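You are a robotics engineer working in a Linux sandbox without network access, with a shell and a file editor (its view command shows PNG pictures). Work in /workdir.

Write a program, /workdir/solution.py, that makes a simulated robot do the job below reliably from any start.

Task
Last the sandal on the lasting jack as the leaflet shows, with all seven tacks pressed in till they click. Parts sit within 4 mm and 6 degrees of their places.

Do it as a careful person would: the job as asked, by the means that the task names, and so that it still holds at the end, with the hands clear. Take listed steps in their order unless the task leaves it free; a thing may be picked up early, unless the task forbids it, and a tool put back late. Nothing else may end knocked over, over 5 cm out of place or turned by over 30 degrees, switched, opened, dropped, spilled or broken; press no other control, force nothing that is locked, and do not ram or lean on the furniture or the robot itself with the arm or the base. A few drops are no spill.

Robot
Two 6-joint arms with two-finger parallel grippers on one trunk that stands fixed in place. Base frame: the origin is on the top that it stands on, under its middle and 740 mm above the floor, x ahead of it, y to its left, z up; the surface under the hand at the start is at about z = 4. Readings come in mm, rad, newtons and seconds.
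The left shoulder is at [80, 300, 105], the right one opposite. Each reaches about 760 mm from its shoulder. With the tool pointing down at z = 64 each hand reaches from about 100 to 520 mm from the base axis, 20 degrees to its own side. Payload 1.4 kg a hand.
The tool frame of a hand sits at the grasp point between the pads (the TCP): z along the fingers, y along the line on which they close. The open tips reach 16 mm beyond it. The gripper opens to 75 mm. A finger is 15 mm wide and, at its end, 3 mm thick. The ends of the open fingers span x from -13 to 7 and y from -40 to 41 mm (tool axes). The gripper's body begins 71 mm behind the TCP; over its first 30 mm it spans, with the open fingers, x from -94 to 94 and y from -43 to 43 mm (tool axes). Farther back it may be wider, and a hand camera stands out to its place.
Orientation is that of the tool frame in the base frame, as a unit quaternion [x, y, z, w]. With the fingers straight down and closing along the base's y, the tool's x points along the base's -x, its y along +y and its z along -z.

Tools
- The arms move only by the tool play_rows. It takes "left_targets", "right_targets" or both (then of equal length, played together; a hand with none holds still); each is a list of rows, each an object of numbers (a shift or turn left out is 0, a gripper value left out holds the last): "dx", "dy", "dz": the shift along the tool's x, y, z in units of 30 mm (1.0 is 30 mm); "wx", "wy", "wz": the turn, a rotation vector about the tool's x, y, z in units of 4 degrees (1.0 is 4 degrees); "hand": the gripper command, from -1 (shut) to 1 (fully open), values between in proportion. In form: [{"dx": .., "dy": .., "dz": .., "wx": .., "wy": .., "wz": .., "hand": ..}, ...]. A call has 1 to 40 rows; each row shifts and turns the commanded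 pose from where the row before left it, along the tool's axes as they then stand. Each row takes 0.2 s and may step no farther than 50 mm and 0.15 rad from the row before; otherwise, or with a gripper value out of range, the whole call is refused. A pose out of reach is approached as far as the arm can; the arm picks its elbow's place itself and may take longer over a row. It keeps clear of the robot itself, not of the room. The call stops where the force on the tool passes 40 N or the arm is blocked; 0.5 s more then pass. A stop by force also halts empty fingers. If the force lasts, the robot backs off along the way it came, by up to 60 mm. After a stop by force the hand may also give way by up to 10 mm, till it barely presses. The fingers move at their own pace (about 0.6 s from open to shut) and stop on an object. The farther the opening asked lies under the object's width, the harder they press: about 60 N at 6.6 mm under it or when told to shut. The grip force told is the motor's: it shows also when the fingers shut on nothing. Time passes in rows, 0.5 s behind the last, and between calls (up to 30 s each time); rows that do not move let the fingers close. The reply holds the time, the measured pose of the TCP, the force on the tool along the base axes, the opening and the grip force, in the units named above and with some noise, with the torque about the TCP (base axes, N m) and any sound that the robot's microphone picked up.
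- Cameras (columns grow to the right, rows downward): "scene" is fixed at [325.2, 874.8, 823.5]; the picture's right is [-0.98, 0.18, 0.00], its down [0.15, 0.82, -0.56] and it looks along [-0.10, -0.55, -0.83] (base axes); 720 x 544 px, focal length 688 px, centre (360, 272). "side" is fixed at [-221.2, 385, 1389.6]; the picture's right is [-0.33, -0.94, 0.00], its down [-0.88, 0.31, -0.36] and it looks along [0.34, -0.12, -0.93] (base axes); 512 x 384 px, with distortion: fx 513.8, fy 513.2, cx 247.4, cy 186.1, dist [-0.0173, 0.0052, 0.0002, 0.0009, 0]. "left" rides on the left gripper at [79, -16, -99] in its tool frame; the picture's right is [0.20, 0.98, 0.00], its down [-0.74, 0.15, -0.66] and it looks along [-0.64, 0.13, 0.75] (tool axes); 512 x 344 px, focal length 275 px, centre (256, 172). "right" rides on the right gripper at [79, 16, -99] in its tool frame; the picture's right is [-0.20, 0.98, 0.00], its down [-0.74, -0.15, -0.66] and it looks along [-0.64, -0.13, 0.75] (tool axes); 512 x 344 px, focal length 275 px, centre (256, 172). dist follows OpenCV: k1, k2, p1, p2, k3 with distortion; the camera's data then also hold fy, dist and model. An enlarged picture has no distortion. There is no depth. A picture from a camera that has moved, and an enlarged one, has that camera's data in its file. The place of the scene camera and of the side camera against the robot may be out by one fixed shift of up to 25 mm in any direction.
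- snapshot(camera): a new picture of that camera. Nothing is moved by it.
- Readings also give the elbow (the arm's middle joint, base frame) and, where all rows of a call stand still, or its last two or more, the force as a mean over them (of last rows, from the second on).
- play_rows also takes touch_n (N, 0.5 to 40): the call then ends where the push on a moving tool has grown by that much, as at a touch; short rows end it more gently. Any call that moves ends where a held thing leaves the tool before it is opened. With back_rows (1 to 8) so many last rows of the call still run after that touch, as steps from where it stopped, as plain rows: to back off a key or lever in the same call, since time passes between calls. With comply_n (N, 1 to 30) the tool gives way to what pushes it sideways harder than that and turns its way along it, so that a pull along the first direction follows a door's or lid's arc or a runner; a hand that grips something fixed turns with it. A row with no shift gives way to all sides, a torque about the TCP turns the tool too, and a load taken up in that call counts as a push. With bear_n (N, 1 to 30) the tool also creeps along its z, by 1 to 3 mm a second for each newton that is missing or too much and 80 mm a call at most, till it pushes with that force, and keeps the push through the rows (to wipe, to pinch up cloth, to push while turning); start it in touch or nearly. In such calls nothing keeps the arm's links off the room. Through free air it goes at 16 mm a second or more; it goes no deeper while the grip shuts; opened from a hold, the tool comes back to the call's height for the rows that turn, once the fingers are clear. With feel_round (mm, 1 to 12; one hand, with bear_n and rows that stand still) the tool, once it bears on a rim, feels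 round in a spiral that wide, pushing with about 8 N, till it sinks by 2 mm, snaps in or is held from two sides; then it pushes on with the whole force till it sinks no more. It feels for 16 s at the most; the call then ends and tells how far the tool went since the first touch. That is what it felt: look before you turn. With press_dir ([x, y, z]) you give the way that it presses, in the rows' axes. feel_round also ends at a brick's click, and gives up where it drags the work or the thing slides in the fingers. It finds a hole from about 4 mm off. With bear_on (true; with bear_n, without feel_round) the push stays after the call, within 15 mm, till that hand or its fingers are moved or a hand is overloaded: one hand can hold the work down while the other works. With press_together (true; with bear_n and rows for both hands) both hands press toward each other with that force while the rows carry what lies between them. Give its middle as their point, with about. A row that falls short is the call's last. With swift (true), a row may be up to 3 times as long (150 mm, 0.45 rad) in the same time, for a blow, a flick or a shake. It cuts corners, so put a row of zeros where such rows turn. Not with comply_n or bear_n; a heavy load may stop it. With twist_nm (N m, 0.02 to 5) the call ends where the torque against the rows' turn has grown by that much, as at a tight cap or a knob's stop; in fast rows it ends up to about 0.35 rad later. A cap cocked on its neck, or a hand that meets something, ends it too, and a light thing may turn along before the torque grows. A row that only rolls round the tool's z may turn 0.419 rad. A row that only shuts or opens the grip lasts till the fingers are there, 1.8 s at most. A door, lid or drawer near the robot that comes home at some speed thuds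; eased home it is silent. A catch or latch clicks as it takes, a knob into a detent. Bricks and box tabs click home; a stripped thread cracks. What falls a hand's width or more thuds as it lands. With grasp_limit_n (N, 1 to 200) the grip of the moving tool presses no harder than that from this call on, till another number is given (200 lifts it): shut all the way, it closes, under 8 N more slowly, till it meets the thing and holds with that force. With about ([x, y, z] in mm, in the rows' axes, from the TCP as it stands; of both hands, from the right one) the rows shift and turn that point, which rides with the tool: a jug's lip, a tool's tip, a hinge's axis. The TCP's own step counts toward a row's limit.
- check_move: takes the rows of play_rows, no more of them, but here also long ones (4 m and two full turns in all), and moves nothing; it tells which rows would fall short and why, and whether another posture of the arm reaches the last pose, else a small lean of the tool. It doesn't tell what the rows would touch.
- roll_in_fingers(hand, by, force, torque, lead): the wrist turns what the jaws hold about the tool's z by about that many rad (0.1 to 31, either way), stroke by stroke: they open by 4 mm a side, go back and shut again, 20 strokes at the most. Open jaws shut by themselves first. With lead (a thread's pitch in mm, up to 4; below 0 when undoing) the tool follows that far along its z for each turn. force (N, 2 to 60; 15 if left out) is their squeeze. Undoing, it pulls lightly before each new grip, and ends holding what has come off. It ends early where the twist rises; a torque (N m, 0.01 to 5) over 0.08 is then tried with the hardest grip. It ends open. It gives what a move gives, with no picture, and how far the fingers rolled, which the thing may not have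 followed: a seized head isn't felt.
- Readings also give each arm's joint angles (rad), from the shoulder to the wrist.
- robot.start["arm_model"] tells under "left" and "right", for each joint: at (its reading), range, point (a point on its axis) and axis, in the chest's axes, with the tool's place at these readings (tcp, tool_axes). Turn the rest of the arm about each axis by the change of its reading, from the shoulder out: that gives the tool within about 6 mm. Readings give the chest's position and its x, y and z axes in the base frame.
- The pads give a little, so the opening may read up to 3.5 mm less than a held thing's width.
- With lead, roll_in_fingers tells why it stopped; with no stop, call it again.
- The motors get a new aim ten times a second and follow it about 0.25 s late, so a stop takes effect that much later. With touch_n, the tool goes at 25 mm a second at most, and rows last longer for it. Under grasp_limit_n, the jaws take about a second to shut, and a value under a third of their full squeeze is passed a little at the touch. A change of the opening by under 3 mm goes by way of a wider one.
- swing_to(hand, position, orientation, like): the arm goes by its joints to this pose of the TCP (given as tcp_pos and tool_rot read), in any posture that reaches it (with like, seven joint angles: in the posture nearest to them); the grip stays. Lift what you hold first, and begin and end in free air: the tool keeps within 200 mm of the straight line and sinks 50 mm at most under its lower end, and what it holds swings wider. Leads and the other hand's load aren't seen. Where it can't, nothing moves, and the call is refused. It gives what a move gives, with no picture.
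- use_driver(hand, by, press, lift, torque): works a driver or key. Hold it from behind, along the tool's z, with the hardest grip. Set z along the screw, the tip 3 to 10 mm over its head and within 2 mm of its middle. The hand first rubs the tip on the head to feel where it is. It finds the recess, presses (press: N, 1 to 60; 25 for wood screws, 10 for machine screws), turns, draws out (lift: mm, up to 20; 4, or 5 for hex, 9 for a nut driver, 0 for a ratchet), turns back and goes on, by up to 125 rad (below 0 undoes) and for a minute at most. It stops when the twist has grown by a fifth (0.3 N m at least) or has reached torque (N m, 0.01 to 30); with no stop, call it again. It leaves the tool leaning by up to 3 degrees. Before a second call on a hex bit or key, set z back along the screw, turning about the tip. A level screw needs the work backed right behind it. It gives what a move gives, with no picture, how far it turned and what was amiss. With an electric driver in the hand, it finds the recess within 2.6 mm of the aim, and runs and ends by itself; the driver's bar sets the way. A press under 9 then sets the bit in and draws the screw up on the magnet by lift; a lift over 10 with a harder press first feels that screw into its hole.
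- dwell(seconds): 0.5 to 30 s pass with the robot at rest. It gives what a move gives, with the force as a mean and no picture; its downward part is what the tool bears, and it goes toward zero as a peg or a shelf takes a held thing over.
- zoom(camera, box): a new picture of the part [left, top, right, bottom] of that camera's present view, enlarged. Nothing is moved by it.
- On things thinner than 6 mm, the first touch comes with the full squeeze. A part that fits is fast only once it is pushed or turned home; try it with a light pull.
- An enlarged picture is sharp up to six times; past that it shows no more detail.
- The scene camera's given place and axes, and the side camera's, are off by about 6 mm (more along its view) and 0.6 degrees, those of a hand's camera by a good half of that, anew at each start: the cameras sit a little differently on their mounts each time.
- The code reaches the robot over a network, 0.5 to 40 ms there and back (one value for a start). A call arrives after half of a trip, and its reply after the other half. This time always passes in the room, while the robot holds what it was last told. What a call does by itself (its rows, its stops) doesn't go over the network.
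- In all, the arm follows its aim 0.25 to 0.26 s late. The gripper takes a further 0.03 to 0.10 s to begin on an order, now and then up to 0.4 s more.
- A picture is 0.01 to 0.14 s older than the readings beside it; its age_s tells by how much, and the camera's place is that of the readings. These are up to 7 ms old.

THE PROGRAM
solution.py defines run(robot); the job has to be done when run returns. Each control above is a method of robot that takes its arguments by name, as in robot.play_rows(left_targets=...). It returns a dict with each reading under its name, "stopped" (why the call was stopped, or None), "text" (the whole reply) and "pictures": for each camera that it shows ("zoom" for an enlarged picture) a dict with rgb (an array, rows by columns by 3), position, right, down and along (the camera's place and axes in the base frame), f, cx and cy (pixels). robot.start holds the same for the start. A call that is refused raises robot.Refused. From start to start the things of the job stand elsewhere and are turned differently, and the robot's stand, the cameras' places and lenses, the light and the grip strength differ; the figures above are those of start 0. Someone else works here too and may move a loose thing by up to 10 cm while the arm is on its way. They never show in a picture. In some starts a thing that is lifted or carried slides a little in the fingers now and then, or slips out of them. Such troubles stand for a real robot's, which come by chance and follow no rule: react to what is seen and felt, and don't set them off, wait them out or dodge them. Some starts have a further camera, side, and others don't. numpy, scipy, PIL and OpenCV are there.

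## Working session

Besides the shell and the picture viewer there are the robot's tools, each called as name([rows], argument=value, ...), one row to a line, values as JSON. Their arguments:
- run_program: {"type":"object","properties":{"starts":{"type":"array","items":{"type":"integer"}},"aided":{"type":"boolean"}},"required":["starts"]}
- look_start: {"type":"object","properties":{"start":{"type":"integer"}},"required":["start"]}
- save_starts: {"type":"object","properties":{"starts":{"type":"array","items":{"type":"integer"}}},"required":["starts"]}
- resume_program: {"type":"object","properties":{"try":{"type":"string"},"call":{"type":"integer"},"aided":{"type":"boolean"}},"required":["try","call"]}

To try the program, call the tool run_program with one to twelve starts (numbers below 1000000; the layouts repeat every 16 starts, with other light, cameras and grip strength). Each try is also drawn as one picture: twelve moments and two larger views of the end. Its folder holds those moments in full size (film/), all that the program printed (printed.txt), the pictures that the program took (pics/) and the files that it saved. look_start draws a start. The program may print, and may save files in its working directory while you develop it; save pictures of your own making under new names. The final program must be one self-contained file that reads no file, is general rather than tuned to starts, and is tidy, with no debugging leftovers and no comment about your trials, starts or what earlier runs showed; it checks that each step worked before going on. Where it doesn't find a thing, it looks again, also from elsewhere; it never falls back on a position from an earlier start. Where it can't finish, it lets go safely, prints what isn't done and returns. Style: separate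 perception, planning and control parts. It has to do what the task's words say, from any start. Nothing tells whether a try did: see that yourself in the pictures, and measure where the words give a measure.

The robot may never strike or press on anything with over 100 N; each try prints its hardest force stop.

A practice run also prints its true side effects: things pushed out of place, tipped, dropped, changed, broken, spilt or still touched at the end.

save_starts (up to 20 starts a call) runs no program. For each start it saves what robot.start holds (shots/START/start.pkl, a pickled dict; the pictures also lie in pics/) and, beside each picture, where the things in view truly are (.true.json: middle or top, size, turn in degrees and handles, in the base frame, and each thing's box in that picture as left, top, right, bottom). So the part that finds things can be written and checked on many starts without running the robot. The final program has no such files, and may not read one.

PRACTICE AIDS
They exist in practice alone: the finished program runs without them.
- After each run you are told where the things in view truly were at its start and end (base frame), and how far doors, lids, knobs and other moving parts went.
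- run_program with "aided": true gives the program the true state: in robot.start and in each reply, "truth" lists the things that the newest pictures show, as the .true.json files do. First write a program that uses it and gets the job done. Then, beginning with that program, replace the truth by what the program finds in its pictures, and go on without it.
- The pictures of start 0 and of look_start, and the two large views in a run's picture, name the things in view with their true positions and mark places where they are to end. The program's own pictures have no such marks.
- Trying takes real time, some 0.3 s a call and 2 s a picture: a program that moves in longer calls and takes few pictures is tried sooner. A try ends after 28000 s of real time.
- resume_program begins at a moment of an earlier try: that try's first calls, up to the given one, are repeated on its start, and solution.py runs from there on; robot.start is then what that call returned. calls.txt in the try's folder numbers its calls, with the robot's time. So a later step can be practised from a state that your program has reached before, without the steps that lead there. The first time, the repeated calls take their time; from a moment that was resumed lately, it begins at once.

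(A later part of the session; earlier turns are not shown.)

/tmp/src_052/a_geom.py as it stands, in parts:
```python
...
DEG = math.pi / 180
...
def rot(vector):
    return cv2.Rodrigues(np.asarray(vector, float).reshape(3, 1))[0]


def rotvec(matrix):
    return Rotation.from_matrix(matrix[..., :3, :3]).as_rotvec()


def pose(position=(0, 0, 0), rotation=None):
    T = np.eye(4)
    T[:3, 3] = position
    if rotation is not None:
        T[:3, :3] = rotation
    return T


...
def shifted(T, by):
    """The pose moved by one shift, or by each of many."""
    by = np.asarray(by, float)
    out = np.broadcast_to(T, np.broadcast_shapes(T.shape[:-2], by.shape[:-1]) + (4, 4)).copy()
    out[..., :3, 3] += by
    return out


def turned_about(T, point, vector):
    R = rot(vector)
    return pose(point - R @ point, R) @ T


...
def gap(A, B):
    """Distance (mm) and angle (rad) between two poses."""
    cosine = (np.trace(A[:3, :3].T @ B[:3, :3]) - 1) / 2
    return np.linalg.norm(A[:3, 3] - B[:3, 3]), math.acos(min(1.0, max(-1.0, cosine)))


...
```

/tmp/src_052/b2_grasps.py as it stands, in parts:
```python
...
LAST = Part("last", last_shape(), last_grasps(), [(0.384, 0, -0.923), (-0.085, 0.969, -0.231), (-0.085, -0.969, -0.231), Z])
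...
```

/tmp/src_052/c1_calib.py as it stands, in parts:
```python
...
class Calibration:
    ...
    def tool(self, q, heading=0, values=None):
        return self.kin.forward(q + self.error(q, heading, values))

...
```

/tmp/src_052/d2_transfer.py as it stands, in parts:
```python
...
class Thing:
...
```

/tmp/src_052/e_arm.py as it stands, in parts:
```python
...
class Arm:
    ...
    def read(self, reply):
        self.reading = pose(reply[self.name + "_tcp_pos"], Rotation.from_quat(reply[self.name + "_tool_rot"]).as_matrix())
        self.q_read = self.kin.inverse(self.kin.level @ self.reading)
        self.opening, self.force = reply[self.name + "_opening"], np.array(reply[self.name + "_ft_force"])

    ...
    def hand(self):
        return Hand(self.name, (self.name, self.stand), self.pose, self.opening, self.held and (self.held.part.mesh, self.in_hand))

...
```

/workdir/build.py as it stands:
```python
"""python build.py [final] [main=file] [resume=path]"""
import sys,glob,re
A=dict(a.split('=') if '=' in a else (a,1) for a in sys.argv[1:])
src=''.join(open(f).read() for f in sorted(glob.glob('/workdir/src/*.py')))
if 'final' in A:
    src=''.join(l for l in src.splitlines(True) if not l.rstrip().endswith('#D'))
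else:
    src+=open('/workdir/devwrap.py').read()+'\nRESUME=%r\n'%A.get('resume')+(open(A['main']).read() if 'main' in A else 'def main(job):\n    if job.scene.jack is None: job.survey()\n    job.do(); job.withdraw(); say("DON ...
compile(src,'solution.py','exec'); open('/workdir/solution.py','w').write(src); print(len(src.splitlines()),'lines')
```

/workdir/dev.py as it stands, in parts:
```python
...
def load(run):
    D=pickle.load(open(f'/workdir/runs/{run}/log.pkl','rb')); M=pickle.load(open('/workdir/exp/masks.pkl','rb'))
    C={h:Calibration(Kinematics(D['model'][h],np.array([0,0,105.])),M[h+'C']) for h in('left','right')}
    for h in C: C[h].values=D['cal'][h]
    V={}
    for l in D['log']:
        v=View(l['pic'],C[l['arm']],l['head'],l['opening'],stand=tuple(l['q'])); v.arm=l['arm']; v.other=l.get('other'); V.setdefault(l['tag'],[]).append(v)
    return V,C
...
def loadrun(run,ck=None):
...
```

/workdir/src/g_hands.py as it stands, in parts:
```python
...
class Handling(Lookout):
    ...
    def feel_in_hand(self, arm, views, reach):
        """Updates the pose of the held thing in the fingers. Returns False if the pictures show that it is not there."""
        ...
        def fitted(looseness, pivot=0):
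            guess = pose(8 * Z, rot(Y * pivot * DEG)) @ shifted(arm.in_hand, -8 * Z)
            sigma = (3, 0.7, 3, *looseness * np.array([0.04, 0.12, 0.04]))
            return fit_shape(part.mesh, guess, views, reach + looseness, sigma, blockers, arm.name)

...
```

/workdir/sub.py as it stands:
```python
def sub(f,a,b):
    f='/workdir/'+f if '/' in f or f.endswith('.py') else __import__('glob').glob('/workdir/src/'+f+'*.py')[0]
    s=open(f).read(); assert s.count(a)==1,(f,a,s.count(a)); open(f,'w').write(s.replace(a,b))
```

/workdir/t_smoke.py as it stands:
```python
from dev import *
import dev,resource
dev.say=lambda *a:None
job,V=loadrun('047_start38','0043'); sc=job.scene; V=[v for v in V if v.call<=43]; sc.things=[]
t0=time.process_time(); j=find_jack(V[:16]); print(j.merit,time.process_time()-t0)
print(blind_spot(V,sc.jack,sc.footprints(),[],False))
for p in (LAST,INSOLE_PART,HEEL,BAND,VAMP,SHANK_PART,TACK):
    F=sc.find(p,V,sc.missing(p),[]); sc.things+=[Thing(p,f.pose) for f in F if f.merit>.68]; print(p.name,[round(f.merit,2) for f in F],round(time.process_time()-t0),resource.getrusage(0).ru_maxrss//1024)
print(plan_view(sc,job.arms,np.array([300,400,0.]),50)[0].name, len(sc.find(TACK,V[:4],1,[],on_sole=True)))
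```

```bash
cd /workdir && sed -n 69,72p src/a_geom.py; python - <<'E'
from sub import sub
sub('g_', '''            guess = pose(8 * Z, rot(Y * pivot * DEG)) @ shifted(arm.in_hand, -8 * Z)
            sigma =''', '''            guess = turned_about(arm.in_hand, 8 * Z, Y * pivot * DEG)
            sigma =''')
sub('g_', '''            fit = max([fit] + [fitted(2.5, pivot) for pivot in range(-50, 51, 10)], key=lambda other: other.support + 0.05 * (other is fit))
''', '''            fits = [fit] + [fitted(2.5, pivot) for pivot in range(-50, 51, 10)]
            fit = max(fits, key=lambda other: other.support * (other.seen >= 0.12) + 0.05 * (other is fits[0]))
''')
E
python - <<'E' 2>&1 | cut -c1-220
from dev import *
import dev
import time,glob,re
np.set_printoptions(suppress=True,precision=1,linewidth=200)
for run in ['runs/050_start53','runs/052_start55','runs/052_start76','runs/052_start68','runs/050_start57']:
    L=[l for l in open(run+'/log.txt').read().splitlines() if 'in hand last' in l]
    job,V=loadrun(run[5:])
    for l in L:
        c=int(l.split()[0]); v=[v for v in V if v.call==c][0]; H=v.hand.load[1]
        arm=[a for a in job.arms if a.name==v.hand.name][0]
        th=Thing(LAST,v.hand.tool@H); arm.held,arm.in_hand=th,H
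        job.scene.things=[th]
        t=time.time(); ok=job.feel_in_hand(arm,[v],4)
        print(run,l.split('|')[1][10:28],ok,rotvec(arm.in_hand@inv(H))/DEG,round(time.time()-t,1)); arm.held=None
E
for r in 53 64 65 67 68 77; do echo == $r; grep -h "TROUBLE\|TEXT\|RAKE\|LOST" runs/052_start$r/log.txt | grep -v "heard: snap" | cut -c1-170; done
```

```text
def turned_about(T, point, vector):
    R = rot(vector)
    return pose(point - R @ point, R) @ T

  in hand last 0.75 0.39 [ 3.7  2.4 -2.2] [ 1.8  3.1 13.7]
runs/050_start53  last 0.39 0.5 [ 2 True [  2.5 -13.7   2.5] 0.2
  in hand last 0.74 0.5 [ 1.4 -5.5 -0.1] [-0.9  3.4 -2. ]
runs/050_start53  last 0.56 0.5 [ 0 True [0.  2.  3.6] 0.2
  in hand last 0.96 0.41 [ 1.   0.2 -0.1] [-0.3  0.1  0.2]
runs/050_start53  last 0.93 0.4 [ 1 True [-0.4 -0.1 -0. ] 0.2
  in hand last 0.95 0.22 [ 1.1  1.  -0.8] [ -2.1   3.3 -14.7]
runs/052_start55  last 0.42 0.11 [3 True [  2.8 -14.7   2.7] 0.2
  in hand last 0.57 0.26 [-7.8 17.2 -2.4] [-8.2  2.6 79.2]
runs/052_start76  last 0.3 0.52 [-4 True [ -5.7 -79.2   6.4] 0.2
  in hand last 0.99 0.26 [-1.4  0.7 -1.1] [-1.6  3.  -0.2]
runs/052_start76  last 1.0 0.27 [-1 True [ 1.6 -0.2  3. ] 0.2
  in hand last 0.6 0.69 [-2.3 -0.   0.3] [-0.1  0.2 -0.1]
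runs/052_start68  last 0.58 0.67 [- True [0.1 0.2 0. ] 0.2
  in hand last 0.58 0.74 [-0.4 -0.   0.1] [0.8 0.3 0.3]
runs/050_start57  last 0.59 0.74 [- True [-0.8  0.3  0.2] 0.2
  in hand last 0.94 0.33 [ 0.9  0.1 -0.1] [-0.1  0.  -0.5]
runs/050_start57  last 0.93 0.32 [  True [ 0.2 -0.   0.5] 0.2
== 53
  62  186s cpu 61| TROUBLE the tack is not where it was
  68  216s cpu 78| TROUBLE the tack is not where it was
  92  279s cpu 95| TROUBLE the tack is not where it was
 107  300s cpu 99| TROUBLE the last is not held as it should be
 417  812s cpu188| TROUBLE the tack is not where it was
 675 1271s cpu301| RAKE heel piece left [ 58. 138.  15.] [85.  0.  0.] [ -2. 141.  17.] [-0.18 -0.12 -0.98] [ 0.66  0.73 -0.21] 0.28440556022874985
 690 1292s cpu303| TROUBLE no hand can get at the heel piece
 884 1629s cpu412| RAKE tack right [239. -95.   6.] [-74. -42.   0.] [261. -86.  16.] [ 0.64  0.15 -0.75] [-0.46 -0.72 -0.53] 0.29330030604517
 893 1648s cpu413| TROUBLE no hand can get at the tack
== 64
 208  362s cpu 56| TROUBLE the left arm finds no free route
 322  516s cpu 70| TEXT ["left hand out of reach, approached as far as the arm can: row 1 (row 1: the arm would meet the robot's body; short by 7.0 mm and 0.017 rad)"]
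 323  516s cpu 70| TEXT ["left hand out of reach, approached as far as the arm can: row 1 (row 1: the arm would meet the robot's body; short by 12.0 mm and 0.052 rad)"]
 361  534s cpu 72| TEXT ["left hand out of reach, approached as far as the arm can: row 2 (row 2: the arm would meet the robot's body; short by 7.0 mm and 0.017 rad)"]
 362  534s cpu 72| TEXT ["left hand out of reach, approached as far as the arm can: row 1 (row 1: the arm would meet the robot's body; short by 10.0 mm and 0.052 rad)"]
 369  538s cpu 72| TEXT ["left hand out of reach, approached as far as the arm can: row 1 (row 1: the arm would meet the robot's body; short by 3.0 mm and 0.035 rad)"]
 369  538s cpu 72| TROUBLE the left arm has fallen short
 790 1092s cpu136| TEXT ["left hand out of reach, approached as far as the arm can: row 2 (row 2: the arm would meet the robot's body; short by 9.0 mm and 0.035 rad)"]
 791 1093s cpu136| TEXT ["left hand out of reach, approached as far as the arm can: row 1 (row 1: the arm would meet the robot's body; short by 7.0 mm and 0.017 rad)"]
 850 1223s cpu155| RAKE tack left [139. 228.   5.] [-43. -74.   0.] [146. 243.  15.] [-0.03  0.65 -0.76] [0.5  0.67 0.55] 0.7186220037701306
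 868 1253s cpu157| TROUBLE no hand can get at the tack
 952 1399s cpu182| TROUBLE the tack is not held as it should be
== 65
 153  317s cpu 69| TEXT ['heard: thud', 'stopped in row 7 (right hand): the held thing left the tool; the commanded pose is now the measured one']
 153  317s cpu 69| TROUBLE the right arm was stopped: stopped in row 7 (right hand): the held thing left the tool; the commanded pose is now the measured one
 154  319s cpu 69| LOST insole
== 67
 113  232s cpu 53| TROUBLE the left arm may not go so near the robot
 372  568s cpu 86| TEXT ['stopped in row 4 (left hand): the arm was blocked; the commanded pose is now the measured one']
 396  598s cpu 88| TEXT ['stopped in row 4 (left hand): the arm was blocked; the commanded pose is now the measured one']
 557  811s cpu110| TEXT ['stopped in row 4 (left hand): the arm was blocked; the commanded pose is now the measured one']
 585  837s cpu113| TEXT ['stopped in row 4 (left hand): the arm was blocked; the commanded pose is now the measured one']
 795 1124s cpu152| TROUBLE the left arm finds no free route
== 68
 293  480s cpu107| TROUBLE the vamp strap is not held as it should be
 598  963s cpu161| TROUBLE the left arm finds no free route
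== 77
 214  368s cpu 59| TROUBLE the vamp strap is not where it was
 649 1100s cpu186| RAKE tack right [112. 232.   5.] [ -0. -85.   0.] [118. 254.  16.] [-0.09  0.46 -0.89] [-0.53  0.73  0.43] 2.5740036868364715
 665 1134s cpu190| TROUBLE no hand can get at the tack
```

```bash
cd /workdir && python - <<'E'
from sub import sub
sub('g_', '''            fits = [fit] + [fitted(2.5, pivot) for pivot in range(-50, 51, 10)]
            fit = max(fits, key=lambda other: other.support * (other.seen >= 0.12) + 0.05 * (other is fits[0]))
''', '''            pivoted = [fitted(2.5, pivot) for pivot in range(-50, 51, 10)]
            for other in pivoted:
                other.support = (other.support - 0.03 - 0.15 * gap(other.pose, arm.in_hand)[1]) * (other.seen >= 0.12)
            fit = max([fit] + [other for other in pivoted if other.support > least], key=lambda other: other.support)
''')
E
./seg 052_start53 50 108 'settle|blind' | cut -c1-150 | head -70
```

```text
 51| found vamp strap [578 230 2] [581 214 17] 0.34 0.41
 51| found vamp strap [606 263 32] [599 247 31] 0.28 0.38
 51| found vamp strap [605 197 2] [583 213 18] 0.32 0.4
 51| found vamp strap [548 201 22] [558 219 31] 0.48 0.4
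 51| found vamp strap [564 269 12] [590 249 31] 0.31 0.36
 51| blind spot [545 -67 2] 0.15
 53| blind spot [549 191 2] 0.14
 55| found vamp strap [605 248 32] [585 229 29] 0.31 0.38
 55| found vamp strap [569 227 7] [585 231 28] 0.32 0.39
 55| found vamp strap [59 241 2] [76 245 26] 0.41 0.37
 55| found vamp strap [605 206 2] [586 217 23] 0.3 0.37
 55| found vamp strap [49 -233 2] [54 -248 6] 0.32 0.28
 55| found vamp strap [51 -275 2] [62 -252 21] 0.25 0.25
 55| THING last [335 -13 27] tilt 70 
 55| THING insole [409 -153 16] tilt 4 
 55| THING heel piece [59 137 15] tilt 1 
 55| THING toe band [150 -132 13] tilt 13 
 55| THING shank [133 38 0] tilt 0 
 55| THING tack [169 97 5] tilt 90 
 55| THING tack [307 297 6] tilt 89 
 55| THING tack [380 207 7] tilt 90 
 55| THING tack [448 -1 4] tilt 90 
 55| THING tack [478 273 5] tilt 90 
 55| THING tack [238 -96 6] tilt 90 
 55| THING tack [345 218 5] tilt 90 
 55| CHECKPOINT after step 343 MB
 55| TRUE 
 55| STEP last None 0
 55| SET ASIDE tack
 56| PICK tack left width 11.9 open 35.9 cost 3.40+2.01 [-0.01 -0 -1]
 58| refit tack 0 0 [0 0 0] [-0 0 0] [-0 0 -0]
 62| examined tack [238 -96 6] [240 -97 3] 0.91 0.94
 62| TROUBLE the tack is not where it was
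 62| CHECKPOINT after step 343 MB
 62| TRUE 
 62| STEP last None 0
 62| SET ASIDE tack
 62| PICK tack left width 2.6 open 26.6 cost 3.37+3.02 [0.01 -0 -1]
 64| refit tack 0 0 [0 0 0] [0 0 0] [-0 -0 -0]
 68| examined tack [240 -97 3] [239 -96 4] 0.85 0.89
 68| TROUBLE the tack is not where it was
 68| CHECKPOINT after step 343 MB
 68| TRUE 
 68| STEP last None 0
 68| SET ASIDE tack
 68| SET ASIDE toe band
 69| PICK toe band right width 22 open 46 cost 0.00+0.00 [0.22 -0.05 -0.97]
 71| refit toe band 0.91 0.86 [1.2 -0 1.9] [-1.7 0 1.6] [-0.6 -0.5 2.6]
 73| refit toe band 0.91 1.76 [0.1 -0.1 0.1] [-0.1 0.1 0.1] [-0 0 -0]
 74| settle [-0.4 -0.5 0.2 0.1 0 0.1]
 75| shut toe band 21 22.6 for 22 [0 -0 2.1] [-0.2 0.2 -0.1]
 77| in hand toe band 0.75 0.85 [-0.4 -1.2 -1.4] [-1.3 0.7 -0]
 77| LAY toe band [119.86 -93.08 32.71]
 80| touch 5.5 4.8 [0.9 0.9 1.7]
 81| touch 7.5 5.2 [-0.1 0.8 5.9]
 85| refit toe band 0.91 0.84 [-2.9 -2.5 0.6] [-0.1 3.6 0.7] [0.7 -1.5 -1.1]
 86| PICK tack left width 11.9 open 35.9 cost 3.38+3.51 [0.02 0.01 -1]
 88| refit tack 0 0 [0 0 0] [-0 0 0] [-0 -0 -0]
 92| examined tack [239 -96 4] [239 -96 5] 0.8 0.8
 92| TROUBLE the tack is not where it was
 92| CHECKPOINT after step 343 MB
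 92| TRUE 
 92| STEP last None 0
 92| CHECKPOINT after step 343 MB
 92| TRUE 
 92| STEP last None 0
 92| PICK last left width 55.9 open 67.9 cost 1.37+2.64 [-0.06 -0.43 -0.9]
 94| refit last 0.95 0.61 [0.6 0.5 -0.3] [-0.8 1.8 -0.3] [-0 -0 -0.8]
 96| refit last 0.93 1.09 [0.4 -0.2 -0.8] [-0.2 0.1 0.3] [-0.4 0.1 0.5]
 97| settle [0.3 -0.3 1.2 -0.1 -0.1 0]
```

```bash
cd /workdir && ./seg 052_start64 200 212 'settle|blind' | cut -c1-150 | tail -12; echo; ./seg 052_start67 785 798 'settle|blind' | cut -c1-150 | tail -12; echo; ./seg 052_start68 588 600 'settle|blind' | cut -c1-150 | tail -12
```

```text
 200| refit vamp strap 0.87 1.54 [-0 -0.4 -0.3] [0.3 0.4 -0.1] [-0.1 0 0.3]
 202| settle [1.7 -0.2 0.3 -0 -0 -0.1]
 204| settle [0.2 -0.1 0.1 0.2 0.1 0.2]
 205| shut vamp strap 0.7 59.5 for 1.8 [0.8 0.6 -0.2] [-0.7 -0.4 0.7]
 208| in hand vamp strap 0.92 0.43 [-0.3 -1.2 -0.3] [0.2 -1 -0.3]
 208| LAY vamp strap [139.32 557.29 44]
 208| TROUBLE the left arm finds no free route
 208| CHECKPOINT after step 343 MB
 208| TRUE last(278 272 103 -90/0) inso(278 273 137 -90/0) shan(278 300 140 -90/0)
 209| in hand vamp strap 0.91 0.43 [0.2 -0.1 0.1] [0.1 0.2 0.1]

 787| pressed 9.5 [-2.4 -0.6 -2.7] 2.6 [-1.7 -3.2 11.2] True
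 792| inspected 0.68 1.14 | 0.91 1.72 w0.83 [33.7 -15.6 4.1] [0.5 -0.3 -88.9]
 792| verdict [-0.3 0.4 -0.1] True
 792| CHECKPOINT after step 511 MB
 792| TRUE last(279 -28 103 -90/0) inso(279 -28 137 -90/0) shan(278 -1 140 -89/0) stra(279 -56 114 -91/1) band(280 -99 122 -89/1) piec(279 62 126 -90/
 792| STEP heel piece (34, 16) 0
 792| tack costs [None, None]
 795| may reach left [128 13 18] True
 795| PICK tack left width 11.9 open 35.9 cost 0.42+2.01 [-0.02 -0 -1]
 795| TROUBLE the left arm finds no free route
 795| CHECKPOINT after step 511 MB
 795| TRUE last(279 -28 103 -90/0) inso(279 -28 137 -90/0) shan(278 -1 140 -89/0) stra(279 -56 114 -91/1) band(280 -99 122 -89/1) piec(279 62 126 -90/

 589| refit heel piece 0.8 0.87 [0.9 -0.7 -0.3] [0.3 0.8 0.1] [1.4 -1.2 0.6]
 592| refit heel piece 0.78 1.88 [0.4 0.5 -0.1] [-0.6 0.3 -0] [0.2 -0.6 0.1]
 594| settle [-0.1 -0.2 -0 0 0 0]
 595| shut heel piece 58.2 21 for 58.5 [0.2 -0.2 0.1] [-0 -0.1 0.1]
 598| in hand heel piece 0.8 0.99 [-0.5 -0.1 -0.5] [0.4 -1.1 1.6]
 598| CHECKPOINT heel piece held 419 MB
 598| way [[2, 0, 13.2], [16, 0, 9.2], [28, 0, 7.2], [34, 0, 4.2]]
 598| TROUBLE the left arm finds no free route
 598| CHECKPOINT after step 419 MB
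 598| TRUE last(277 72 103 -91/0) inso(277 71 137 -91/0) shan(277 98 140 89/0) stra(277 44 114 -91/1) band(276 -1 122 -91/1) tack(300 0 140 -149/1) ta
 599| in hand heel piece 0.85 0.99 [0.1 -0 -0.1] [0.2 0.1 -0]
```

```bash
cd /workdir && grep -l Traceback runs/04*/log.txt runs/05*/log.txt; for f in $(grep -l Traceback runs/04*/log.txt runs/05*/log.txt); do grep -h "Error" $f | tail -1 | cut -c1-160; done; python t_smoke.py 2>&1 | tail -2; python build.py; rm -rf /tmp/src_053; cp -r src /tmp/src_053
```

```text
runs/040_start2/log.txt
runs/043_start11/log.txt
runs/043_start14/log.txt
runs/043_start2/log.txt
runs/043_start4/log.txt
runs/044_start30/log.txt
runs/046_start2/log.txt
runs/052_start55/log.txt
runs/052_start76/log.txt
TypeError: list indices must be integers or slices, not tuple
TypeError: list indices must be integers or slices, not tuple
TypeError: list indices must be integers or slices, not tuple
TypeError: list indices must be integers or slices, not tuple
TypeError: can't multiply sequence by non-int of type 'numpy.bool'
ValueError: 'x' must be finite, check for nan or inf values
ValueError: <<run_path>.Thing object at 0x7f7fdb1caf90> is not in list
ValueError: <<run_path>.Thing object at 0x7fe14e802f90> is not in list
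tack [np.float64(1.02), np.float64(1.02), np.float64(1.01), np.float64(0.99), np.float64(0.95), np.float64(0.83), np.float64(0.82)] 26 306
left 1
3598 lines
```

run_program(starts=[71,92,66,70,69,80,74,78])

```text
start 71: the program ran to its end; ended at 1344 s after 564 calls; force stops 1, the hardest at 40 N; side effects: none; picture: runs/053_start71/film.png
truly, at the start (base frame, mm): flat-soled last middle [458.0, -125.0, 28.0], turned -108.0 degrees; punched insole middle [402.0, -144.0, 15.0], turned -89.0 degrees; short shank middle [428.0, -124.0, 16.0], turned 180.0 degrees; pink vamp strap middle [351.0, -193.0, 18.0], turned 1.0 degrees; glitter toe band middle [226.0, -153.0, 16.0], turned -159.0 degrees; gold heel piece middle [172.0, 26.0, 14.0], turned 8.0 degrees; lasting tack middle [185.0, -72.0, 6.0], turned -68.0 degrees; lasting tack middle [177.0, -148.0, 6.0], turned 22.0 degrees; lasting tack middle [78.0, 112.0, 6.0], turned 24.0 degrees; lasting tack middle [450.0, 103.0, 6.0], turned 68.0 degrees; lasting tack middle [138.0, 264.0, 6.0], turned -89.0 degrees; lasting tack middle [410.0, 246.0, 6.0], turned -102.0 degrees; lasting tack middle [379.0, 53.0, 6.0], turned 88.0 degrees; jewel stud middle [438.0, -394.0, 22.0], turned 0.0 degrees; bent shank middle [258.0, -372.0, 35.0], turned 0.0 degrees; tall silver strap middle [470.0, -462.0, 34.0], turned 0.0 degrees
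truly, at the end (base frame, mm): flat-soled last middle [278.0, -28.0, 103.0], turned -90.0 degrees; punched insole middle [353.0, -218.0, 1.0], turned -93.0 degrees; short shank middle [426.0, -121.0, 5.0], turned 176.0 degrees; pink vamp strap middle [358.0, -181.0, 18.0], turned -13.0 degrees; glitter toe band middle [226.0, -153.0, 16.0], turned -159.0 degrees; gold heel piece middle [144.0, 14.0, 14.0], turned 99.0 degrees; lasting tack middle [185.0, -72.0, 6.0], turned -68.0 degrees; lasting tack middle [177.0, -148.0, 6.0], turned 22.0 degrees; lasting tack middle [78.0, 112.0, 6.0], turned 24.0 degrees; lasting tack middle [450.0, 103.0, 6.0], turned 68.0 degrees; lasting tack middle [138.0, 264.0, 6.0], turned -89.0 degrees; lasting tack middle [410.0, 246.0, 6.0], turned -102.0 degrees; lasting tack middle [379.0, 53.0, 6.0], turned 88.0 degrees; tall silver strap middle [470.0, -462.0, 34.0], turned 0.0 degrees; padded heel pin middle [498.0, -546.0, 33.0], turned 0.0 degrees; left footbed middle [311.0, -454.0, 33.0], turned 0.0 degrees
GAVE UP no hand can get at the insole

start 92: the program ran to its end; ended at 2311 s after 1679 calls; force stops 0; side effects: none; picture: runs/053_start92/film.png
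truly, at the start (base frame, mm): flat-soled last middle [534.0, 186.0, 29.0], turned -105.0 degrees; punched insole middle [413.0, -143.0, 15.0], turned -90.0 degrees; short shank middle [420.0, 43.0, 1.0], turned -17.0 degrees; pink vamp strap middle [167.0, -79.0, 12.0], turned -87.0 degrees; glitter toe band middle [193.0, 70.0, 16.0], turned 94.0 degrees; gold heel piece middle [314.0, 294.0, 14.0], turned -119.0 degrees; lasting tack middle [254.0, -107.0, 6.0], turned -147.0 degrees; lasting tack middle [315.0, 130.0, 6.0], turned -148.0 degrees; lasting tack middle [385.0, 184.0, 13.0], turned -143.0 degrees; lasting tack middle [500.0, 0.0, 6.0], turned 102.0 degrees; lasting tack middle [224.0, 266.0, 13.0], turned 53.0 degrees; lasting tack middle [206.0, 310.0, 6.0], turned 97.0 degrees; lasting tack middle [168.0, 211.0, 6.0], turned -11.0 degrees; jewel stud middle [438.0, -394.0, 22.0], turned 0.0 degrees; bent shank middle [258.0, -372.0, 35.0], turned 0.0 degrees; tall silver strap middle [470.0, -462.0, 34.0], turned 0.0 degrees
truly, at the end (base frame, mm): flat-soled last middle [278.0, -28.0, 103.0], turned -90.0 degrees; punched insole middle [278.0, -28.0, 137.0], turned -90.0 degrees; short shank middle [277.0, -1.0, 140.0], turned -90.0 degrees; pink vamp strap middle [278.0, -55.0, 114.0], turned -90.0 degrees; glitter toe band middle [277.0, -100.0, 122.0], turned -90.0 degrees; gold heel piece middle [279.0, 63.0, 126.0], turned -90.0 degrees; lasting tack middle [254.0, -100.0, 139.0], turned 102.0 degrees; lasting tack middle [302.0, -100.0, 139.0], turned 57.0 degrees; lasting tack middle [155.0, 5.0, 13.0], turned -119.0 degrees; lasting tack middle [294.0, 51.0, 140.0], turned 16.0 degrees; lasting tack middle [262.0, 51.0, 140.0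], turned -128.0 degrees; lasting tack middle [305.0, -55.0, 139.0], turned 99.0 degrees; lasting tack middle [251.0, -55.0, 139.0], turned 11.0 degrees; tall silver strap middle [470.0, -462.0, 34.0], turned 0.0 degrees; padded heel pin middle [498.0, -546.0, 33.0], turned 0.0 degrees; left footbed middle [311.0, -454.0, 33.0], turned 0.0 degrees
GAVE UP no hold on the tack suits its place

start 66: the program ran to its end; ended at 1120 s after 751 calls; force stops 0; side effects: none; picture: runs/053_start66/film.png
truly, at the start (base frame, mm): flat-soled last middle [423.0, 127.0, 56.0], turned -90.0 degrees; punched insole middle [413.0, -143.0, 15.0], turned -90.0 degrees; short shank middle [499.0, -163.0, 1.0], turned -156.0 degrees; pink vamp strap middle [367.0, 88.0, 17.0], turned 22.0 degrees; glitter toe band middle [125.0, -108.0, 16.0], turned 66.0 degrees; gold heel piece middle [145.0, 32.0, 14.0], turned -105.0 degrees; lasting tack middle [346.0, -87.0, 6.0], turned 18.0 degrees; lasting tack middle [210.0, -99.0, 6.0], turned 26.0 degrees; lasting tack middle [181.0, 302.0, 6.0], turned -167.0 degrees; lasting tack middle [510.0, 169.0, 6.0], turned -107.0 degrees; lasting tack middle [518.0, -29.0, 6.0], turned 117.0 degrees; lasting tack middle [189.0, 106.0, 6.0], turned 90.0 degrees; lasting tack middle [332.0, 315.0, 6.0], turned -172.0 degrees; jewel stud middle [438.0, -394.0, 22.0], turned 0.0 degrees; bent shank middle [258.0, -372.0, 35.0], turned 0.0 degrees; tall silver strap middle [470.0, -462.0, 34.0], turned 0.0 degrees
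truly, at the end (base frame, mm): flat-soled last middle [278.0, -28.0, 103.0], turned -90.0 degrees; punched insole middle [279.0, -28.0, 137.0], turned -90.0 degrees; short shank middle [278.0, -1.0, 140.0], turned -90.0 degrees; pink vamp strap middle [279.0, -56.0, 114.0], turned -90.0 degrees; glitter toe band middle [278.0, -100.0, 122.0], turned -90.0 degrees; gold heel piece middle [277.0, 63.0, 126.0], turned -90.0 degrees; lasting tack middle [255.0, -100.0, 139.0], turned 172.0 degrees; lasting tack middle [279.0, -126.0, 137.0], turned -175.0 degrees; lasting tack middle [305.0, -55.0, 139.0], turned -2.0 degrees; lasting tack middle [262.0, 51.0, 140.0], turned 84.0 degrees; lasting tack middle [294.0, 51.0, 140.0], turned -9.0 degrees; lasting tack middle [303.0, -100.0, 139.0], turned 60.0 degrees; lasting tack middle [251.0, -55.0, 139.0], turned 14.0 degrees; tall silver strap middle [470.0, -462.0, 34.0], turned 0.0 degrees; padded heel pin middle [498.0, -546.0, 33.0], turned 0.0 degrees; jewel stud middle [438.0, -394.0, 22.0], turned 0.0 degrees
DONE

start 70: the program ran to its end; ended at 450 s after 259 calls; force stops 0; side effects: jack vamp is still touched; picture: runs/053_start70/film.png
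truly, at the start (base frame, mm): flat-soled last middle [423.0, 127.0, 56.0], turned -90.0 degrees; punched insole middle [413.0, -143.0, 15.0], turned -90.0 degrees; short shank middle [333.0, -18.0, 1.0], turned -94.0 degrees; pink vamp strap middle [292.0, -116.0, 14.0], turned 157.0 degrees; glitter toe band middle [247.0, -94.0, 16.0], turned -119.0 degrees; gold heel piece middle [126.0, 201.0, 14.0], turned -40.0 degrees; lasting tack middle [491.0, 29.0, 6.0], turned -154.0 degrees; lasting tack middle [175.0, 60.0, 6.0], turned -174.0 degrees; lasting tack middle [86.0, -80.0, 6.0], turned -27.0 degrees; lasting tack middle [348.0, 113.0, 6.0], turned 103.0 degrees; lasting tack middle [265.0, 315.0, 6.0], turned 150.0 degrees; lasting tack middle [464.0, 275.0, 6.0], turned 139.0 degrees; lasting tack middle [117.0, 114.0, 6.0], turned -50.0 degrees; jewel stud middle [438.0, -394.0, 22.0], turned 0.0 degrees; bent shank middle [258.0, -372.0, 35.0], turned 0.0 degrees; tall silver strap middle [470.0, -462.0, 34.0], turned 0.0 degrees
truly, at the end (base frame, mm): flat-soled last middle [278.0, -28.0, 103.0], turned -90.0 degrees; punched insole middle [278.0, -27.0, 137.0], turned -91.0 degrees; short shank middle [278.0, 0.0, 140.0], turned -91.0 degrees; pink vamp strap middle [475.0, -200.0, 62.0], turned -118.0 degrees; glitter toe band middle [248.0, -94.0, 16.0], turned -118.0 degrees; gold heel piece middle [126.0, 201.0, 14.0], turned -40.0 degrees; lasting tack middle [491.0, 29.0, 6.0], turned -154.0 degrees; lasting tack middle [175.0, 60.0, 6.0], turned -174.0 degrees; lasting tack middle [86.0, -80.0, 6.0], turned -27.0 degrees; lasting tack middle [363.0, 35.0, 6.0], turned 107.0 degrees; lasting tack middle [265.0, 315.0, 6.0], turned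 150.0 degrees; lasting tack middle [464.0, 275.0, 6.0], turned 139.0 degrees; lasting tack middle [117.0, 114.0, 6.0], turned -50.0 degrees; lasting leaflet middle [633.0, -50.0, 133.0], turned -92.0 degrees; bent shank middle [258.0, -372.0, 35.0], turned 0.0 degrees; tall silver strap middle [470.0, -462.0, 34.0], turned 0.0 degrees
elf.hang(thing)
    ~~~~~~~~~^^^^^^^
  File "solution.py", line 3270, in hang
    work = self.fetch(thing, goal_site(self.scene, thing, place))
  File "solution.py", line 3022, in fetch
    elif isinstance(change[2], Work):
                    ~~~~~~^^^
TypeError: 'bool' object is not subscriptable

start 69: the program ran to its end; ended at 2152 s after 1097 calls; force stops 0; side effects: none; picture: runs/053_start69/film.png
truly, at the start (base frame, mm): flat-soled last middle [343.0, -10.0, 27.0], turned -147.0 degrees; punched insole middle [420.0, -148.0, 15.0], turned -93.0 degrees; short shank middle [142.0, 38.0, 1.0], turned -40.0 degrees; pink vamp strap middle [90.0, -177.0, 31.0], turned -44.0 degrees; glitter toe band middle [161.0, -131.0, 16.0], turned 170.0 degrees; gold heel piece middle [65.0, 136.0, 14.0], turned 92.0 degrees; lasting tack middle [483.0, 277.0, 6.0], turned 125.0 degrees; lasting tack middle [350.0, 220.0, 6.0], turned 27.0 degrees; lasting tack middle [311.0, 299.0, 6.0], turned -120.0 degrees; lasting tack middle [456.0, 4.0, 6.0], turned -24.0 degrees; lasting tack middle [385.0, 211.0, 6.0], turned -19.0 degrees; lasting tack middle [248.0, -94.0, 6.0], turned 112.0 degrees; lasting tack middle [176.0, 97.0, 6.0], turned 109.0 degrees; jewel stud middle [438.0, -394.0, 22.0], turned 0.0 degrees; bent shank middle [258.0, -372.0, 35.0], turned 0.0 degrees; tall silver strap middle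 [470.0, -462.0, 34.0], turned 0.0 degrees
truly, at the end (base frame, mm): flat-soled last middle [277.0, -28.0, 103.0], turned -91.0 degrees; punched insole middle [277.0, -28.0, 137.0], turned -91.0 degrees; short shank middle [277.0, -1.0, 140.0], turned -91.0 degrees; pink vamp strap middle [276.0, -54.0, 114.0], turned -91.0 degrees; glitter toe band middle [276.0, -100.0, 122.0], turned -91.0 degrees; gold heel piece middle [279.0, 63.0, 127.0], turned -92.0 degrees; lasting tack middle [250.0, -55.0, 140.0], turned 43.0 degrees; lasting tack middle [300.0, -100.0, 139.0], turned 101.0 degrees; lasting tack middle [262.0, 51.0, 141.0], turned -7.0 degrees; lasting tack middle [304.0, -55.0, 140.0], turned -55.0 degrees; lasting tack middle [294.0, 51.0, 140.0], turned -126.0 degrees; lasting tack middle [276.0, -126.0, 138.0], turned -57.0 degrees; lasting tack middle [252.0, -100.0, 139.0], turned 35.0 degrees; tall silver strap middle [470.0, -462.0, 34.0], turned 0.0 degrees; padded heel pin middle [498.0, -546.0, 33.0], turned 0.0 degrees; low glitter strap middle [524.0, -462.0, 25.0], turned 0.0 degrees
DONE

start 80: the program ran to its end; ended at 1283 s after 963 calls; force stops 0; side effects: none; picture: runs/053_start80/film.png
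truly, at the start (base frame, mm): flat-soled last middle [423.0, 427.0, 56.0], turned -90.0 degrees; punched insole middle [409.0, 143.0, 15.0], turned -91.0 degrees; short shank middle [487.0, 153.0, 1.0], turned 178.0 degrees; pink vamp strap middle [187.0, 234.0, 16.0], turned -170.0 degrees; glitter toe band middle [216.0, 133.0, 16.0], turned 78.0 degrees; gold heel piece middle [266.0, 633.0, 14.0], turned 97.0 degrees; lasting tack middle [245.0, 572.0, 6.0], turned 172.0 degrees; lasting tack middle [361.0, 388.0, 6.0], turned -168.0 degrees; lasting tack middle [136.0, 432.0, 6.0], turned 115.0 degrees; lasting tack middle [161.0, 206.0, 6.0], turned -71.0 degrees; lasting tack middle [59.0, 505.0, 6.0], turned -9.0 degrees; lasting tack middle [198.0, 614.0, 6.0], turned 56.0 degrees; left slotted sole middle [311.0, -265.0, 33.0], turned 0.0 degrees; padded heel pin middle [498.0, -246.0, 33.0], turned 0.0 degrees; pegged heel middle [495.0, -318.0, 26.0], turned 0.0 degrees; tall silver strap middle [470.0, -162.0, 34.0], turned 0.0 degrees
truly, at the end (base frame, mm): flat-soled last middle [278.0, 272.0, 103.0], turned -90.0 degrees; punched insole middle [278.0, 272.0, 137.0], turned -90.0 degrees; short shank middle [278.0, 299.0, 140.0], turned -90.0 degrees; pink vamp strap middle [277.0, 244.0, 114.0], turned -90.0 degrees; glitter toe band middle [277.0, 199.0, 122.0], turned -90.0 degrees; gold heel piece middle [278.0, 363.0, 126.0], turned -90.0 degrees; lasting tack middle [302.0, 200.0, 139.0], turned 57.0 degrees; lasting tack middle [251.0, 245.0, 139.0], turned 110.0 degrees; lasting tack middle [305.0, 245.0, 139.0], turned 39.0 degrees; lasting tack middle [278.0, 174.0, 138.0], turned 99.0 degrees; lasting tack middle [294.0, 351.0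, 140.0], turned 65.0 degrees; lasting tack middle [262.0, 351.0, 140.0], turned 56.0 degrees; lasting tack middle [254.0, 200.0, 139.0], turned 90.0 degrees; pegged heel middle [495.0, -542.0, 26.0], turned 0.0 degrees; heel tip middle [495.0, -470.0, 13.0], turned 0.0 degrees; right slotted sole middle [311.0, -595.0, 33.0], turned 0.0 degrees
DONE

start 74: the program ran to its end; ended at 1480 s after 935 calls; force stops 0; side effects: none; picture: runs/053_start74/film.png
truly, at the start (base frame, mm): flat-soled last middle [273.0, 297.0, 27.0], turned -165.0 degrees; punched insole middle [413.0, -143.0, 15.0], turned -90.0 degrees; short shank middle [416.0, -252.0, 18.0], turned -117.0 degrees; pink vamp strap middle [268.0, -119.0, 12.0], turned -145.0 degrees; glitter toe band middle [159.0, -196.0, 16.0], turned -24.0 degrees; gold heel piece middle [161.0, 55.0, 14.0], turned -26.0 degrees; lasting tack middle [518.0, 78.0, 6.0], turned 51.0 degrees; lasting tack middle [322.0, -81.0, 6.0], turned 128.0 degrees; lasting tack middle [246.0, 122.0, 6.0], turned -115.0 degrees; lasting tack middle [459.0, 151.0, 6.0], turned 0.0 degrees; lasting tack middle [273.0, -135.0, 6.0], turned 1.0 degrees; lasting tack middle [404.0, 69.0, 6.0], turned 139.0 degrees; lasting tack middle [290.0, -68.0, 6.0], turned -103.0 degrees; jewel stud middle [438.0, -394.0, 22.0], turned 0.0 degrees; bent shank middle [258.0, -372.0, 35.0], turned 0.0 degrees; tall silver strap middle [470.0, -462.0, 34.0], turned 0.0 degrees
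truly, at the end (base frame, mm): flat-soled last middle [277.0, -28.0, 103.0], turned -91.0 degrees; punched insole middle [277.0, -28.0, 137.0], turned -91.0 degrees; short shank middle [277.0, -1.0, 140.0], turned -91.0 degrees; pink vamp strap middle [278.0, -55.0, 114.0], turned -90.0 degrees; glitter toe band middle [275.0, -101.0, 122.0], turned -91.0 degrees; gold heel piece middle [276.0, 63.0, 126.0], turned -87.0 degrees; lasting tack middle [294.0, 51.0, 140.0], turned 15.0 degrees; lasting tack middle [300.0, -100.0, 139.0], turned 35.0 degrees; lasting tack middle [304.0, -55.0, 139.0], turned -34.0 degrees; lasting tack middle [276.0, -126.0, 138.0], turned 104.0 degrees; lasting tack middle [250.0, -55.0, 139.0], turned 80.0 degrees; lasting tack middle [262.0, 51.0, 140.0], turned 79.0 degrees; lasting tack middle [252.0, -100.0, 139.0], turned 172.0 degrees; padded heel pin middle [498.0, -546.0, 33.0], turned 0.0 degrees; left footbed middle [311.0, -454.0, 33.0], turned 0.0 degrees; left slotted sole middle [311.0, -565.0, 33.0], turned 0.0 degrees
DONE

start 78: the program ran to its end; ended at 1522 s after 906 calls; force stops 0; side effects: none; picture: runs/053_start78/film.png
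truly, at the start (base frame, mm): flat-soled last middle [485.0, 58.0, 27.0], turned -85.0 degrees; punched insole middle [413.0, -143.0, 15.0], turned -90.0 degrees; short shank middle [436.0, -221.0, 18.0], turned 112.0 degrees; pink vamp strap middle [81.0, -166.0, 12.0], turned 94.0 degrees; glitter toe band middle [322.0, -133.0, 16.0], turned -51.0 degrees; gold heel piece middle [132.0, 68.0, 14.0], turned -3.0 degrees; lasting tack middle [328.0, 258.0, 6.0], turned 78.0 degrees; lasting tack middle [89.0, -48.0, 6.0], turned -45.0 degrees; lasting tack middle [137.0, 229.0, 6.0], turned 16.0 degrees; lasting tack middle [188.0, 66.0, 6.0], turned 1.0 degrees; lasting tack middle [372.0, 23.0, 6.0], turned 176.0 degrees; lasting tack middle [344.0, -60.0, 6.0], turned 146.0 degrees; lasting tack middle [149.0, -16.0, 6.0], turned -112.0 degrees; jewel stud middle [438.0, -394.0, 22.0], turned 0.0 degrees; bent shank middle [258.0, -372.0, 35.0], turned 0.0 degrees; tall silver strap middle [470.0, -462.0, 34.0], turned 0.0 degrees
truly, at the end (base frame, mm): flat-soled last middle [278.0, -28.0, 103.0], turned -90.0 degrees; punched insole middle [278.0, -28.0, 137.0], turned -89.0 degrees; short shank middle [278.0, -1.0, 140.0], turned 91.0 degrees; pink vamp strap middle [278.0, -56.0, 114.0], turned -89.0 degrees; glitter toe band middle [279.0, -101.0, 122.0], turned -89.0 degrees; gold heel piece middle [277.0, 63.0, 126.0], turned -89.0 degrees; lasting tack middle [262.0, 51.0, 140.0], turned 77.0 degrees; lasting tack middle [302.0, -100.0, 139.0], turned 174.0 degrees; lasting tack middle [278.0, -126.0, 137.0], turned 175.0 degrees; lasting tack middle [254.0, -100.0, 139.0], turned 177.0 degrees; lasting tack middle [305.0, -55.0, 139.0],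 turned -29.0 degrees; lasting tack middle [251.0, -55.0, 139.0], turned 2.0 degrees; lasting tack middle [294.0, 51.0, 140.0], turned -3.0 degrees; tall silver strap middle [470.0, -462.0, 34.0], turned 0.0 degrees; padded heel pin middle [498.0, -546.0, 33.0], turned 0.0 degrees; left footbed middle [311.0, -454.0, 33.0], turned 0.0 degrees
DONE
```

```bash
cd /workdir; grep -h "STEP\|TROUBLE\|TEXT\|LAY\|ASIDE\|HAND\|PICK\|RAKE\|LOST\|examined\|shut\|in hand" runs/053_start71/log.txt | cut -c1-175 | sed -n 1,110p
```

```text
  36   58s cpu 14| STEP last None 0
  46  114s cpu 30|   examined vamp strap [ 351. -186.   17.] [ 353. -186.   15.] 0.78 0.56
  51  131s cpu 36|   examined shank [555. 203.  45.] [552. 186.   3.] 0.63 0.4
  55  145s cpu 44|   examined tack [400. 254.   7.] [398. 256.   7.] 0.89 0.91
  68  196s cpu 71|   examined vamp strap [274.  16.  62.] [270.  12.  69.] 0.5 0.36
  68  196s cpu 73| STEP last None 0
  68  196s cpu 84| SET ASIDE heel piece
  69  214s cpu 85| PICK heel piece left width 57.9 open 75.0 cost 0.00+0.01 [-0.05  0.04 -1.  ]
  76  227s cpu 85|   shut heel piece 57.3 21.5 for 57.9 [-1.6  0.5 -1.5] [-0.6  0.   1. ]
  78  229s cpu 85|   in hand heel piece 0.86 0.98 [-0.1  0.   0.6] [ 0.2 -0.5  0.9]
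  78  229s cpu 85| LAY heel piece [138.53  25.1   28.7 ]
  86  240s cpu 89| SET ASIDE shank
  87  250s cpu 90| PICK shank right width 64.0 open 75.0 cost 0.60+2.52 [ 0.7   0.08 -0.71]
  93  260s cpu 91|   examined shank [227.  47.  15.] [236.  31.  10.] 0.74 0.69
  93  260s cpu 91| TROUBLE the shank is not where it was
  93  260s cpu 91| STEP last None 0
 117  320s cpu103|   examined shank [416. 133.  27.] [417. 128.   3.] 0.84 0.28
 128  371s cpu122|   examined shank [ 114. -386.   75.] [  90. -364.   33.] 0.2 0.25
 136  392s cpu133|   examined vamp strap [ 551. -111.   29.] [ 553. -118.   33.] 0.42 0.26
 142  408s cpu139|   examined shank [  64. -209.    2.] [  63. -209.    3.] 0.36 0.34
 142  408s cpu139| STEP last None 0
 142  408s cpu140| STEP last None 0
 142  408s cpu143| PICK last left width 34.7 open 41.7 cost 8.62+3.84 [ 0.38 -0.49 -0.78]
 153  426s cpu144|   shut last 35.0 53.7 for 34.7 [-1.5  0.8 -0.2] [-0.7 -0.3 -0. ]
 155  428s cpu144|   in hand last 0.82 0.47 [ 0.2  1.3 -0.4] [-1.9  1.9  0.5]
 155  428s cpu144| HAND OVER last [341.1  100.66 404.85]
 157  432s cpu144|   in hand last 0.85 0.48 [1.4 0.  0.6] [ 0.5 -0.3 -0.2]
 164  442s cpu145|   shut last 51.5 53.6 for 52.0 [-0.6  0.  -0.2] [ 0.5 -0.5 -0.3]
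 169  454s cpu145|   in hand last 0.88 0.27 [1.8 0.1 0.6] [-0.6  0.1  0.3]
 194  481s cpu147| STEP insole None 0
 195  486s cpu148| PICK insole right width 52.2 open 64.2 cost 0.50+2.40 [ 0.04  0.71 -0.7 ]
 197  490s cpu148| PICK insole right width 52.2 open 64.2 cost 0.50+2.18 [ 0.04  0.51 -0.86]
 207  502s cpu149|   shut insole 0.0 38.9 for 52.2 [-3.9 -0.1 -2.1] [-0.7 -0.8  0.7]
 214  510s cpu150|   examined insole [ 402. -134.   11.] [ 390. -137.   15.] 0.79 0.77
 214  510s cpu150| TROUBLE the insole is not held as it should be
 218  518s cpu150| STEP insole None 1
 218  518s cpu152| PICK insole right width 52.2 open 59.2 cost 1.49+3.90 [-0.05  0.7  -0.71]
 220  526s cpu155| PICK insole right width 53.3 open 75.0 cost 0.13+3.99 [-0.04  0.5  -0.86]
 230  548s cpu156|   shut insole 0.0 5.6 for 53.3 [-1.7 -1.8  2.2] [ 0.4 -0.9  0.5]
 237  556s cpu158|   examined insole [ 391. -138.   18.] [ 364. -137.   14.] 0.8 0.7
 237  556s cpu158| TROUBLE the insole is not held as it should be
 241  562s cpu158| STEP insole None 2
 245  577s cpu169|   examined insole [ 364. -137.   14.] [ 367. -140.   13.] 0.75 0.82
 245  577s cpu170| RAKE insole right [ 367. -140.   13.] [  0. -85.   0.] [371. -23.  17.] [-0.19  0.5  -0.84] [-0.96  0.09  0.26] 0.11391081568187582
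 256  608s cpu172|   examined insole [ 367. -220.   13.] [ 352. -202.    1.] 0.83 0.76
 256  608s cpu172| TROUBLE no hand can get at the insole
 260  614s cpu172| STEP insole None 3
 260  614s cpu177| PICK insole right width 52.7 open 64.7 cost 1.61+7.10 [ 0.02 -0.25 -0.97]
 267  628s cpu177| TROUBLE the right hand is held up
 272  636s cpu177| STEP insole None 4
 272  636s cpu180| PICK insole right width 52.7 open 64.7 cost 1.52+5.50 [ 0.   -0.24 -0.97]
 284  654s cpu180|   shut insole 52.8 26.0 for 52.7 [2.2 0.6 0.4] [-0.6  0.6  0.3]
 285  655s cpu180| TEXT ['stopped in row 4 (right hand): the held thing left the tool; the commanded pose is now the measured one']
 285  655s cpu180| TROUBLE the right arm was stopped: stopped in row 4 (right hand): the held thing left the tool; the commanded pose is now the measured one
 286  657s cpu180| LOST insole
 290  664s cpu180| STEP insole None 5
 311  718s cpu193|   examined vamp strap [ 329. -169.   12.] [ 330. -169.   12.] 0.85 0.63
 315  729s cpu198|   examined shank [ 427. -112.    3.] [ 426. -113.    4.] 0.84 0.79
 332  782s cpu219|   examined vamp strap [ 75. 243.  32.] [ 72. 242.  28.] 0.4 0.4
 332  782s cpu219| STEP insole None 5
 332  782s cpu221| PICK insole right width 53.8 open 60.8 cost 1.55+3.86 [-0.04 -0.02 -1.  ]
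 343  803s cpu222|   shut insole 1.1 54.0 for 53.8 [ 1.7  3.  -1.1] [-0.5  0.2 -0.3]
 350  814s cpu223|   examined insole [ 356. -201.   -0.] [ 351. -200.    0.] 0.8 0.8
 350  814s cpu223| TROUBLE the insole is not held as it should be
 354  820s cpu223| STEP insole None 6
 358  832s cpu232|   examined insole [ 351. -200.    0.] [ 351. -200.    1.] 0.84 0.81
 358  832s cpu232| RAKE insole right [ 351. -200.    1.] [ 22. -13.   0.] [ 320. -178.   17.] [-0.35  0.28 -0.89] [-0.93 -0.02  0.36] 0.4027229277687984
 369  857s cpu234|   examined insole [ 368. -210.    1.] [ 353. -205.   -1.] 0.83 0.8
 369  857s cpu234| TROUBLE no hand can get at the insole
 373  862s cpu234| STEP insole None 7
 373  862s cpu240| PICK insole right width 52.7 open 59.7 cost 2.17+7.10 [ 0.06 -0.25 -0.97]
 383  881s cpu240|   shut insole 52.9 20.6 for 52.7 [0.  2.4 0.8] [-0.   1.1  0.2]
 384  882s cpu240| TEXT ['stopped in row 4 (right hand): the held thing left the tool; the commanded pose is now the measured one']
 384  882s cpu240| TROUBLE the right arm was stopped: stopped in row 4 (right hand): the held thing left the tool; the commanded pose is now the measured one
 385  884s cpu240| LOST insole
 389  891s cpu240| STEP insole None 8
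 427 1004s cpu270|   examined vamp strap [  85. -243.   30.] [  76. -239.   21.] 0.26 0.23
 427 1004s cpu270| STEP insole None 8
 429 1014s cpu273| PICK insole right width 52.7 open 59.7 cost 1.98+5.50 [ 0.01 -0.26 -0.97]
 437 1024s cpu273|   shut insole 52.7 21.0 for 52.7 [2.2 1.3 0.1] [-0.3  0.4 -0.2]
 438 1026s cpu273| TEXT ['stopped in row 4 (right hand): the held thing left the tool; the commanded pose is now the measured one']
 438 1026s cpu273| TROUBLE the right arm was stopped: stopped in row 4 (right hand): the held thing left the tool; the commanded pose is now the measured one
 439 1027s cpu273| LOST insole
 443 1033s cpu274| STEP insole None 9
 466 1089s cpu280|   examined insole [ 354. -207.   -1.] [ 353. -207.    2.] 0.84 0.85
 470 1103s cpu287|   examined vamp strap [ 334. -169.   10.] [ 335. -170.   11.] 0.85 0.64
 483 1143s cpu302| STEP insole None 9
 484 1160s cpu305| PICK insole right width 52.7 open 59.7 cost 2.05+5.50 [ 0.04 -0.26 -0.96]
 493 1172s cpu306| TEXT ['stopped in row 1 (right hand): the force on the tool passed its limit at 40 N (the readings are from after the stop); the commanded pose is now the m
 493 1172s cpu306| TROUBLE the right arm was stopped: stopped in row 1 (right hand): the force on the tool passed its limit at 40 N (the readings are from after the stop); the
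 498 1180s cpu307| STEP insole None 10
 498 1180s cpu307| PICK insole right width 52.7 open 59.7 cost 2.06+2.10 [ 0.   -0.25 -0.97]
 506 1191s cpu307|   shut insole 52.6 21.1 for 52.7 [1.2 0.4 0.5] [-0.5 -0.2 -0.6]
 507 1192s cpu307| TEXT ['stopped in row 4 (right hand): the held thing left the tool; the commanded pose is now the measured one']
 507 1192s cpu307| TROUBLE the right arm was stopped: stopped in row 4 (right hand): the held thing left the tool; the commanded pose is now the measured one
 508 1194s cpu308| LOST insole
 512 1201s cpu308| STEP insole None 11
 534 1267s cpu323|   examined vamp strap [ 335. -172.   11.] [ 338. -171.   11.] 0.8 0.57
 547 1299s cpu336|   examined vamp strap [ 71. 256.  26.] [ 64. 237.  20.] 0.27 0.25
 547 1299s cpu336| STEP insole None 11
 552 1318s cpu346|   examined insole [ 352. -209.   -2.] [ 353. -209.    1.] 0.79 0.8
 552 1318s cpu347| RAKE insole right [ 353. -209.    1.] [ 12. -22.   0.] [ 321. -146.   16.] [-0.24 -0.01 -0.97] [ 0.96  0.12 -0.24] 0.09218446041066976
 563 1338s cpu348|   examined insole [ 363. -227.    1.] [ 356. -212.    3.] 0.89 0.92
 563 1338s cpu348| TROUBLE no hand can get at the insole
```

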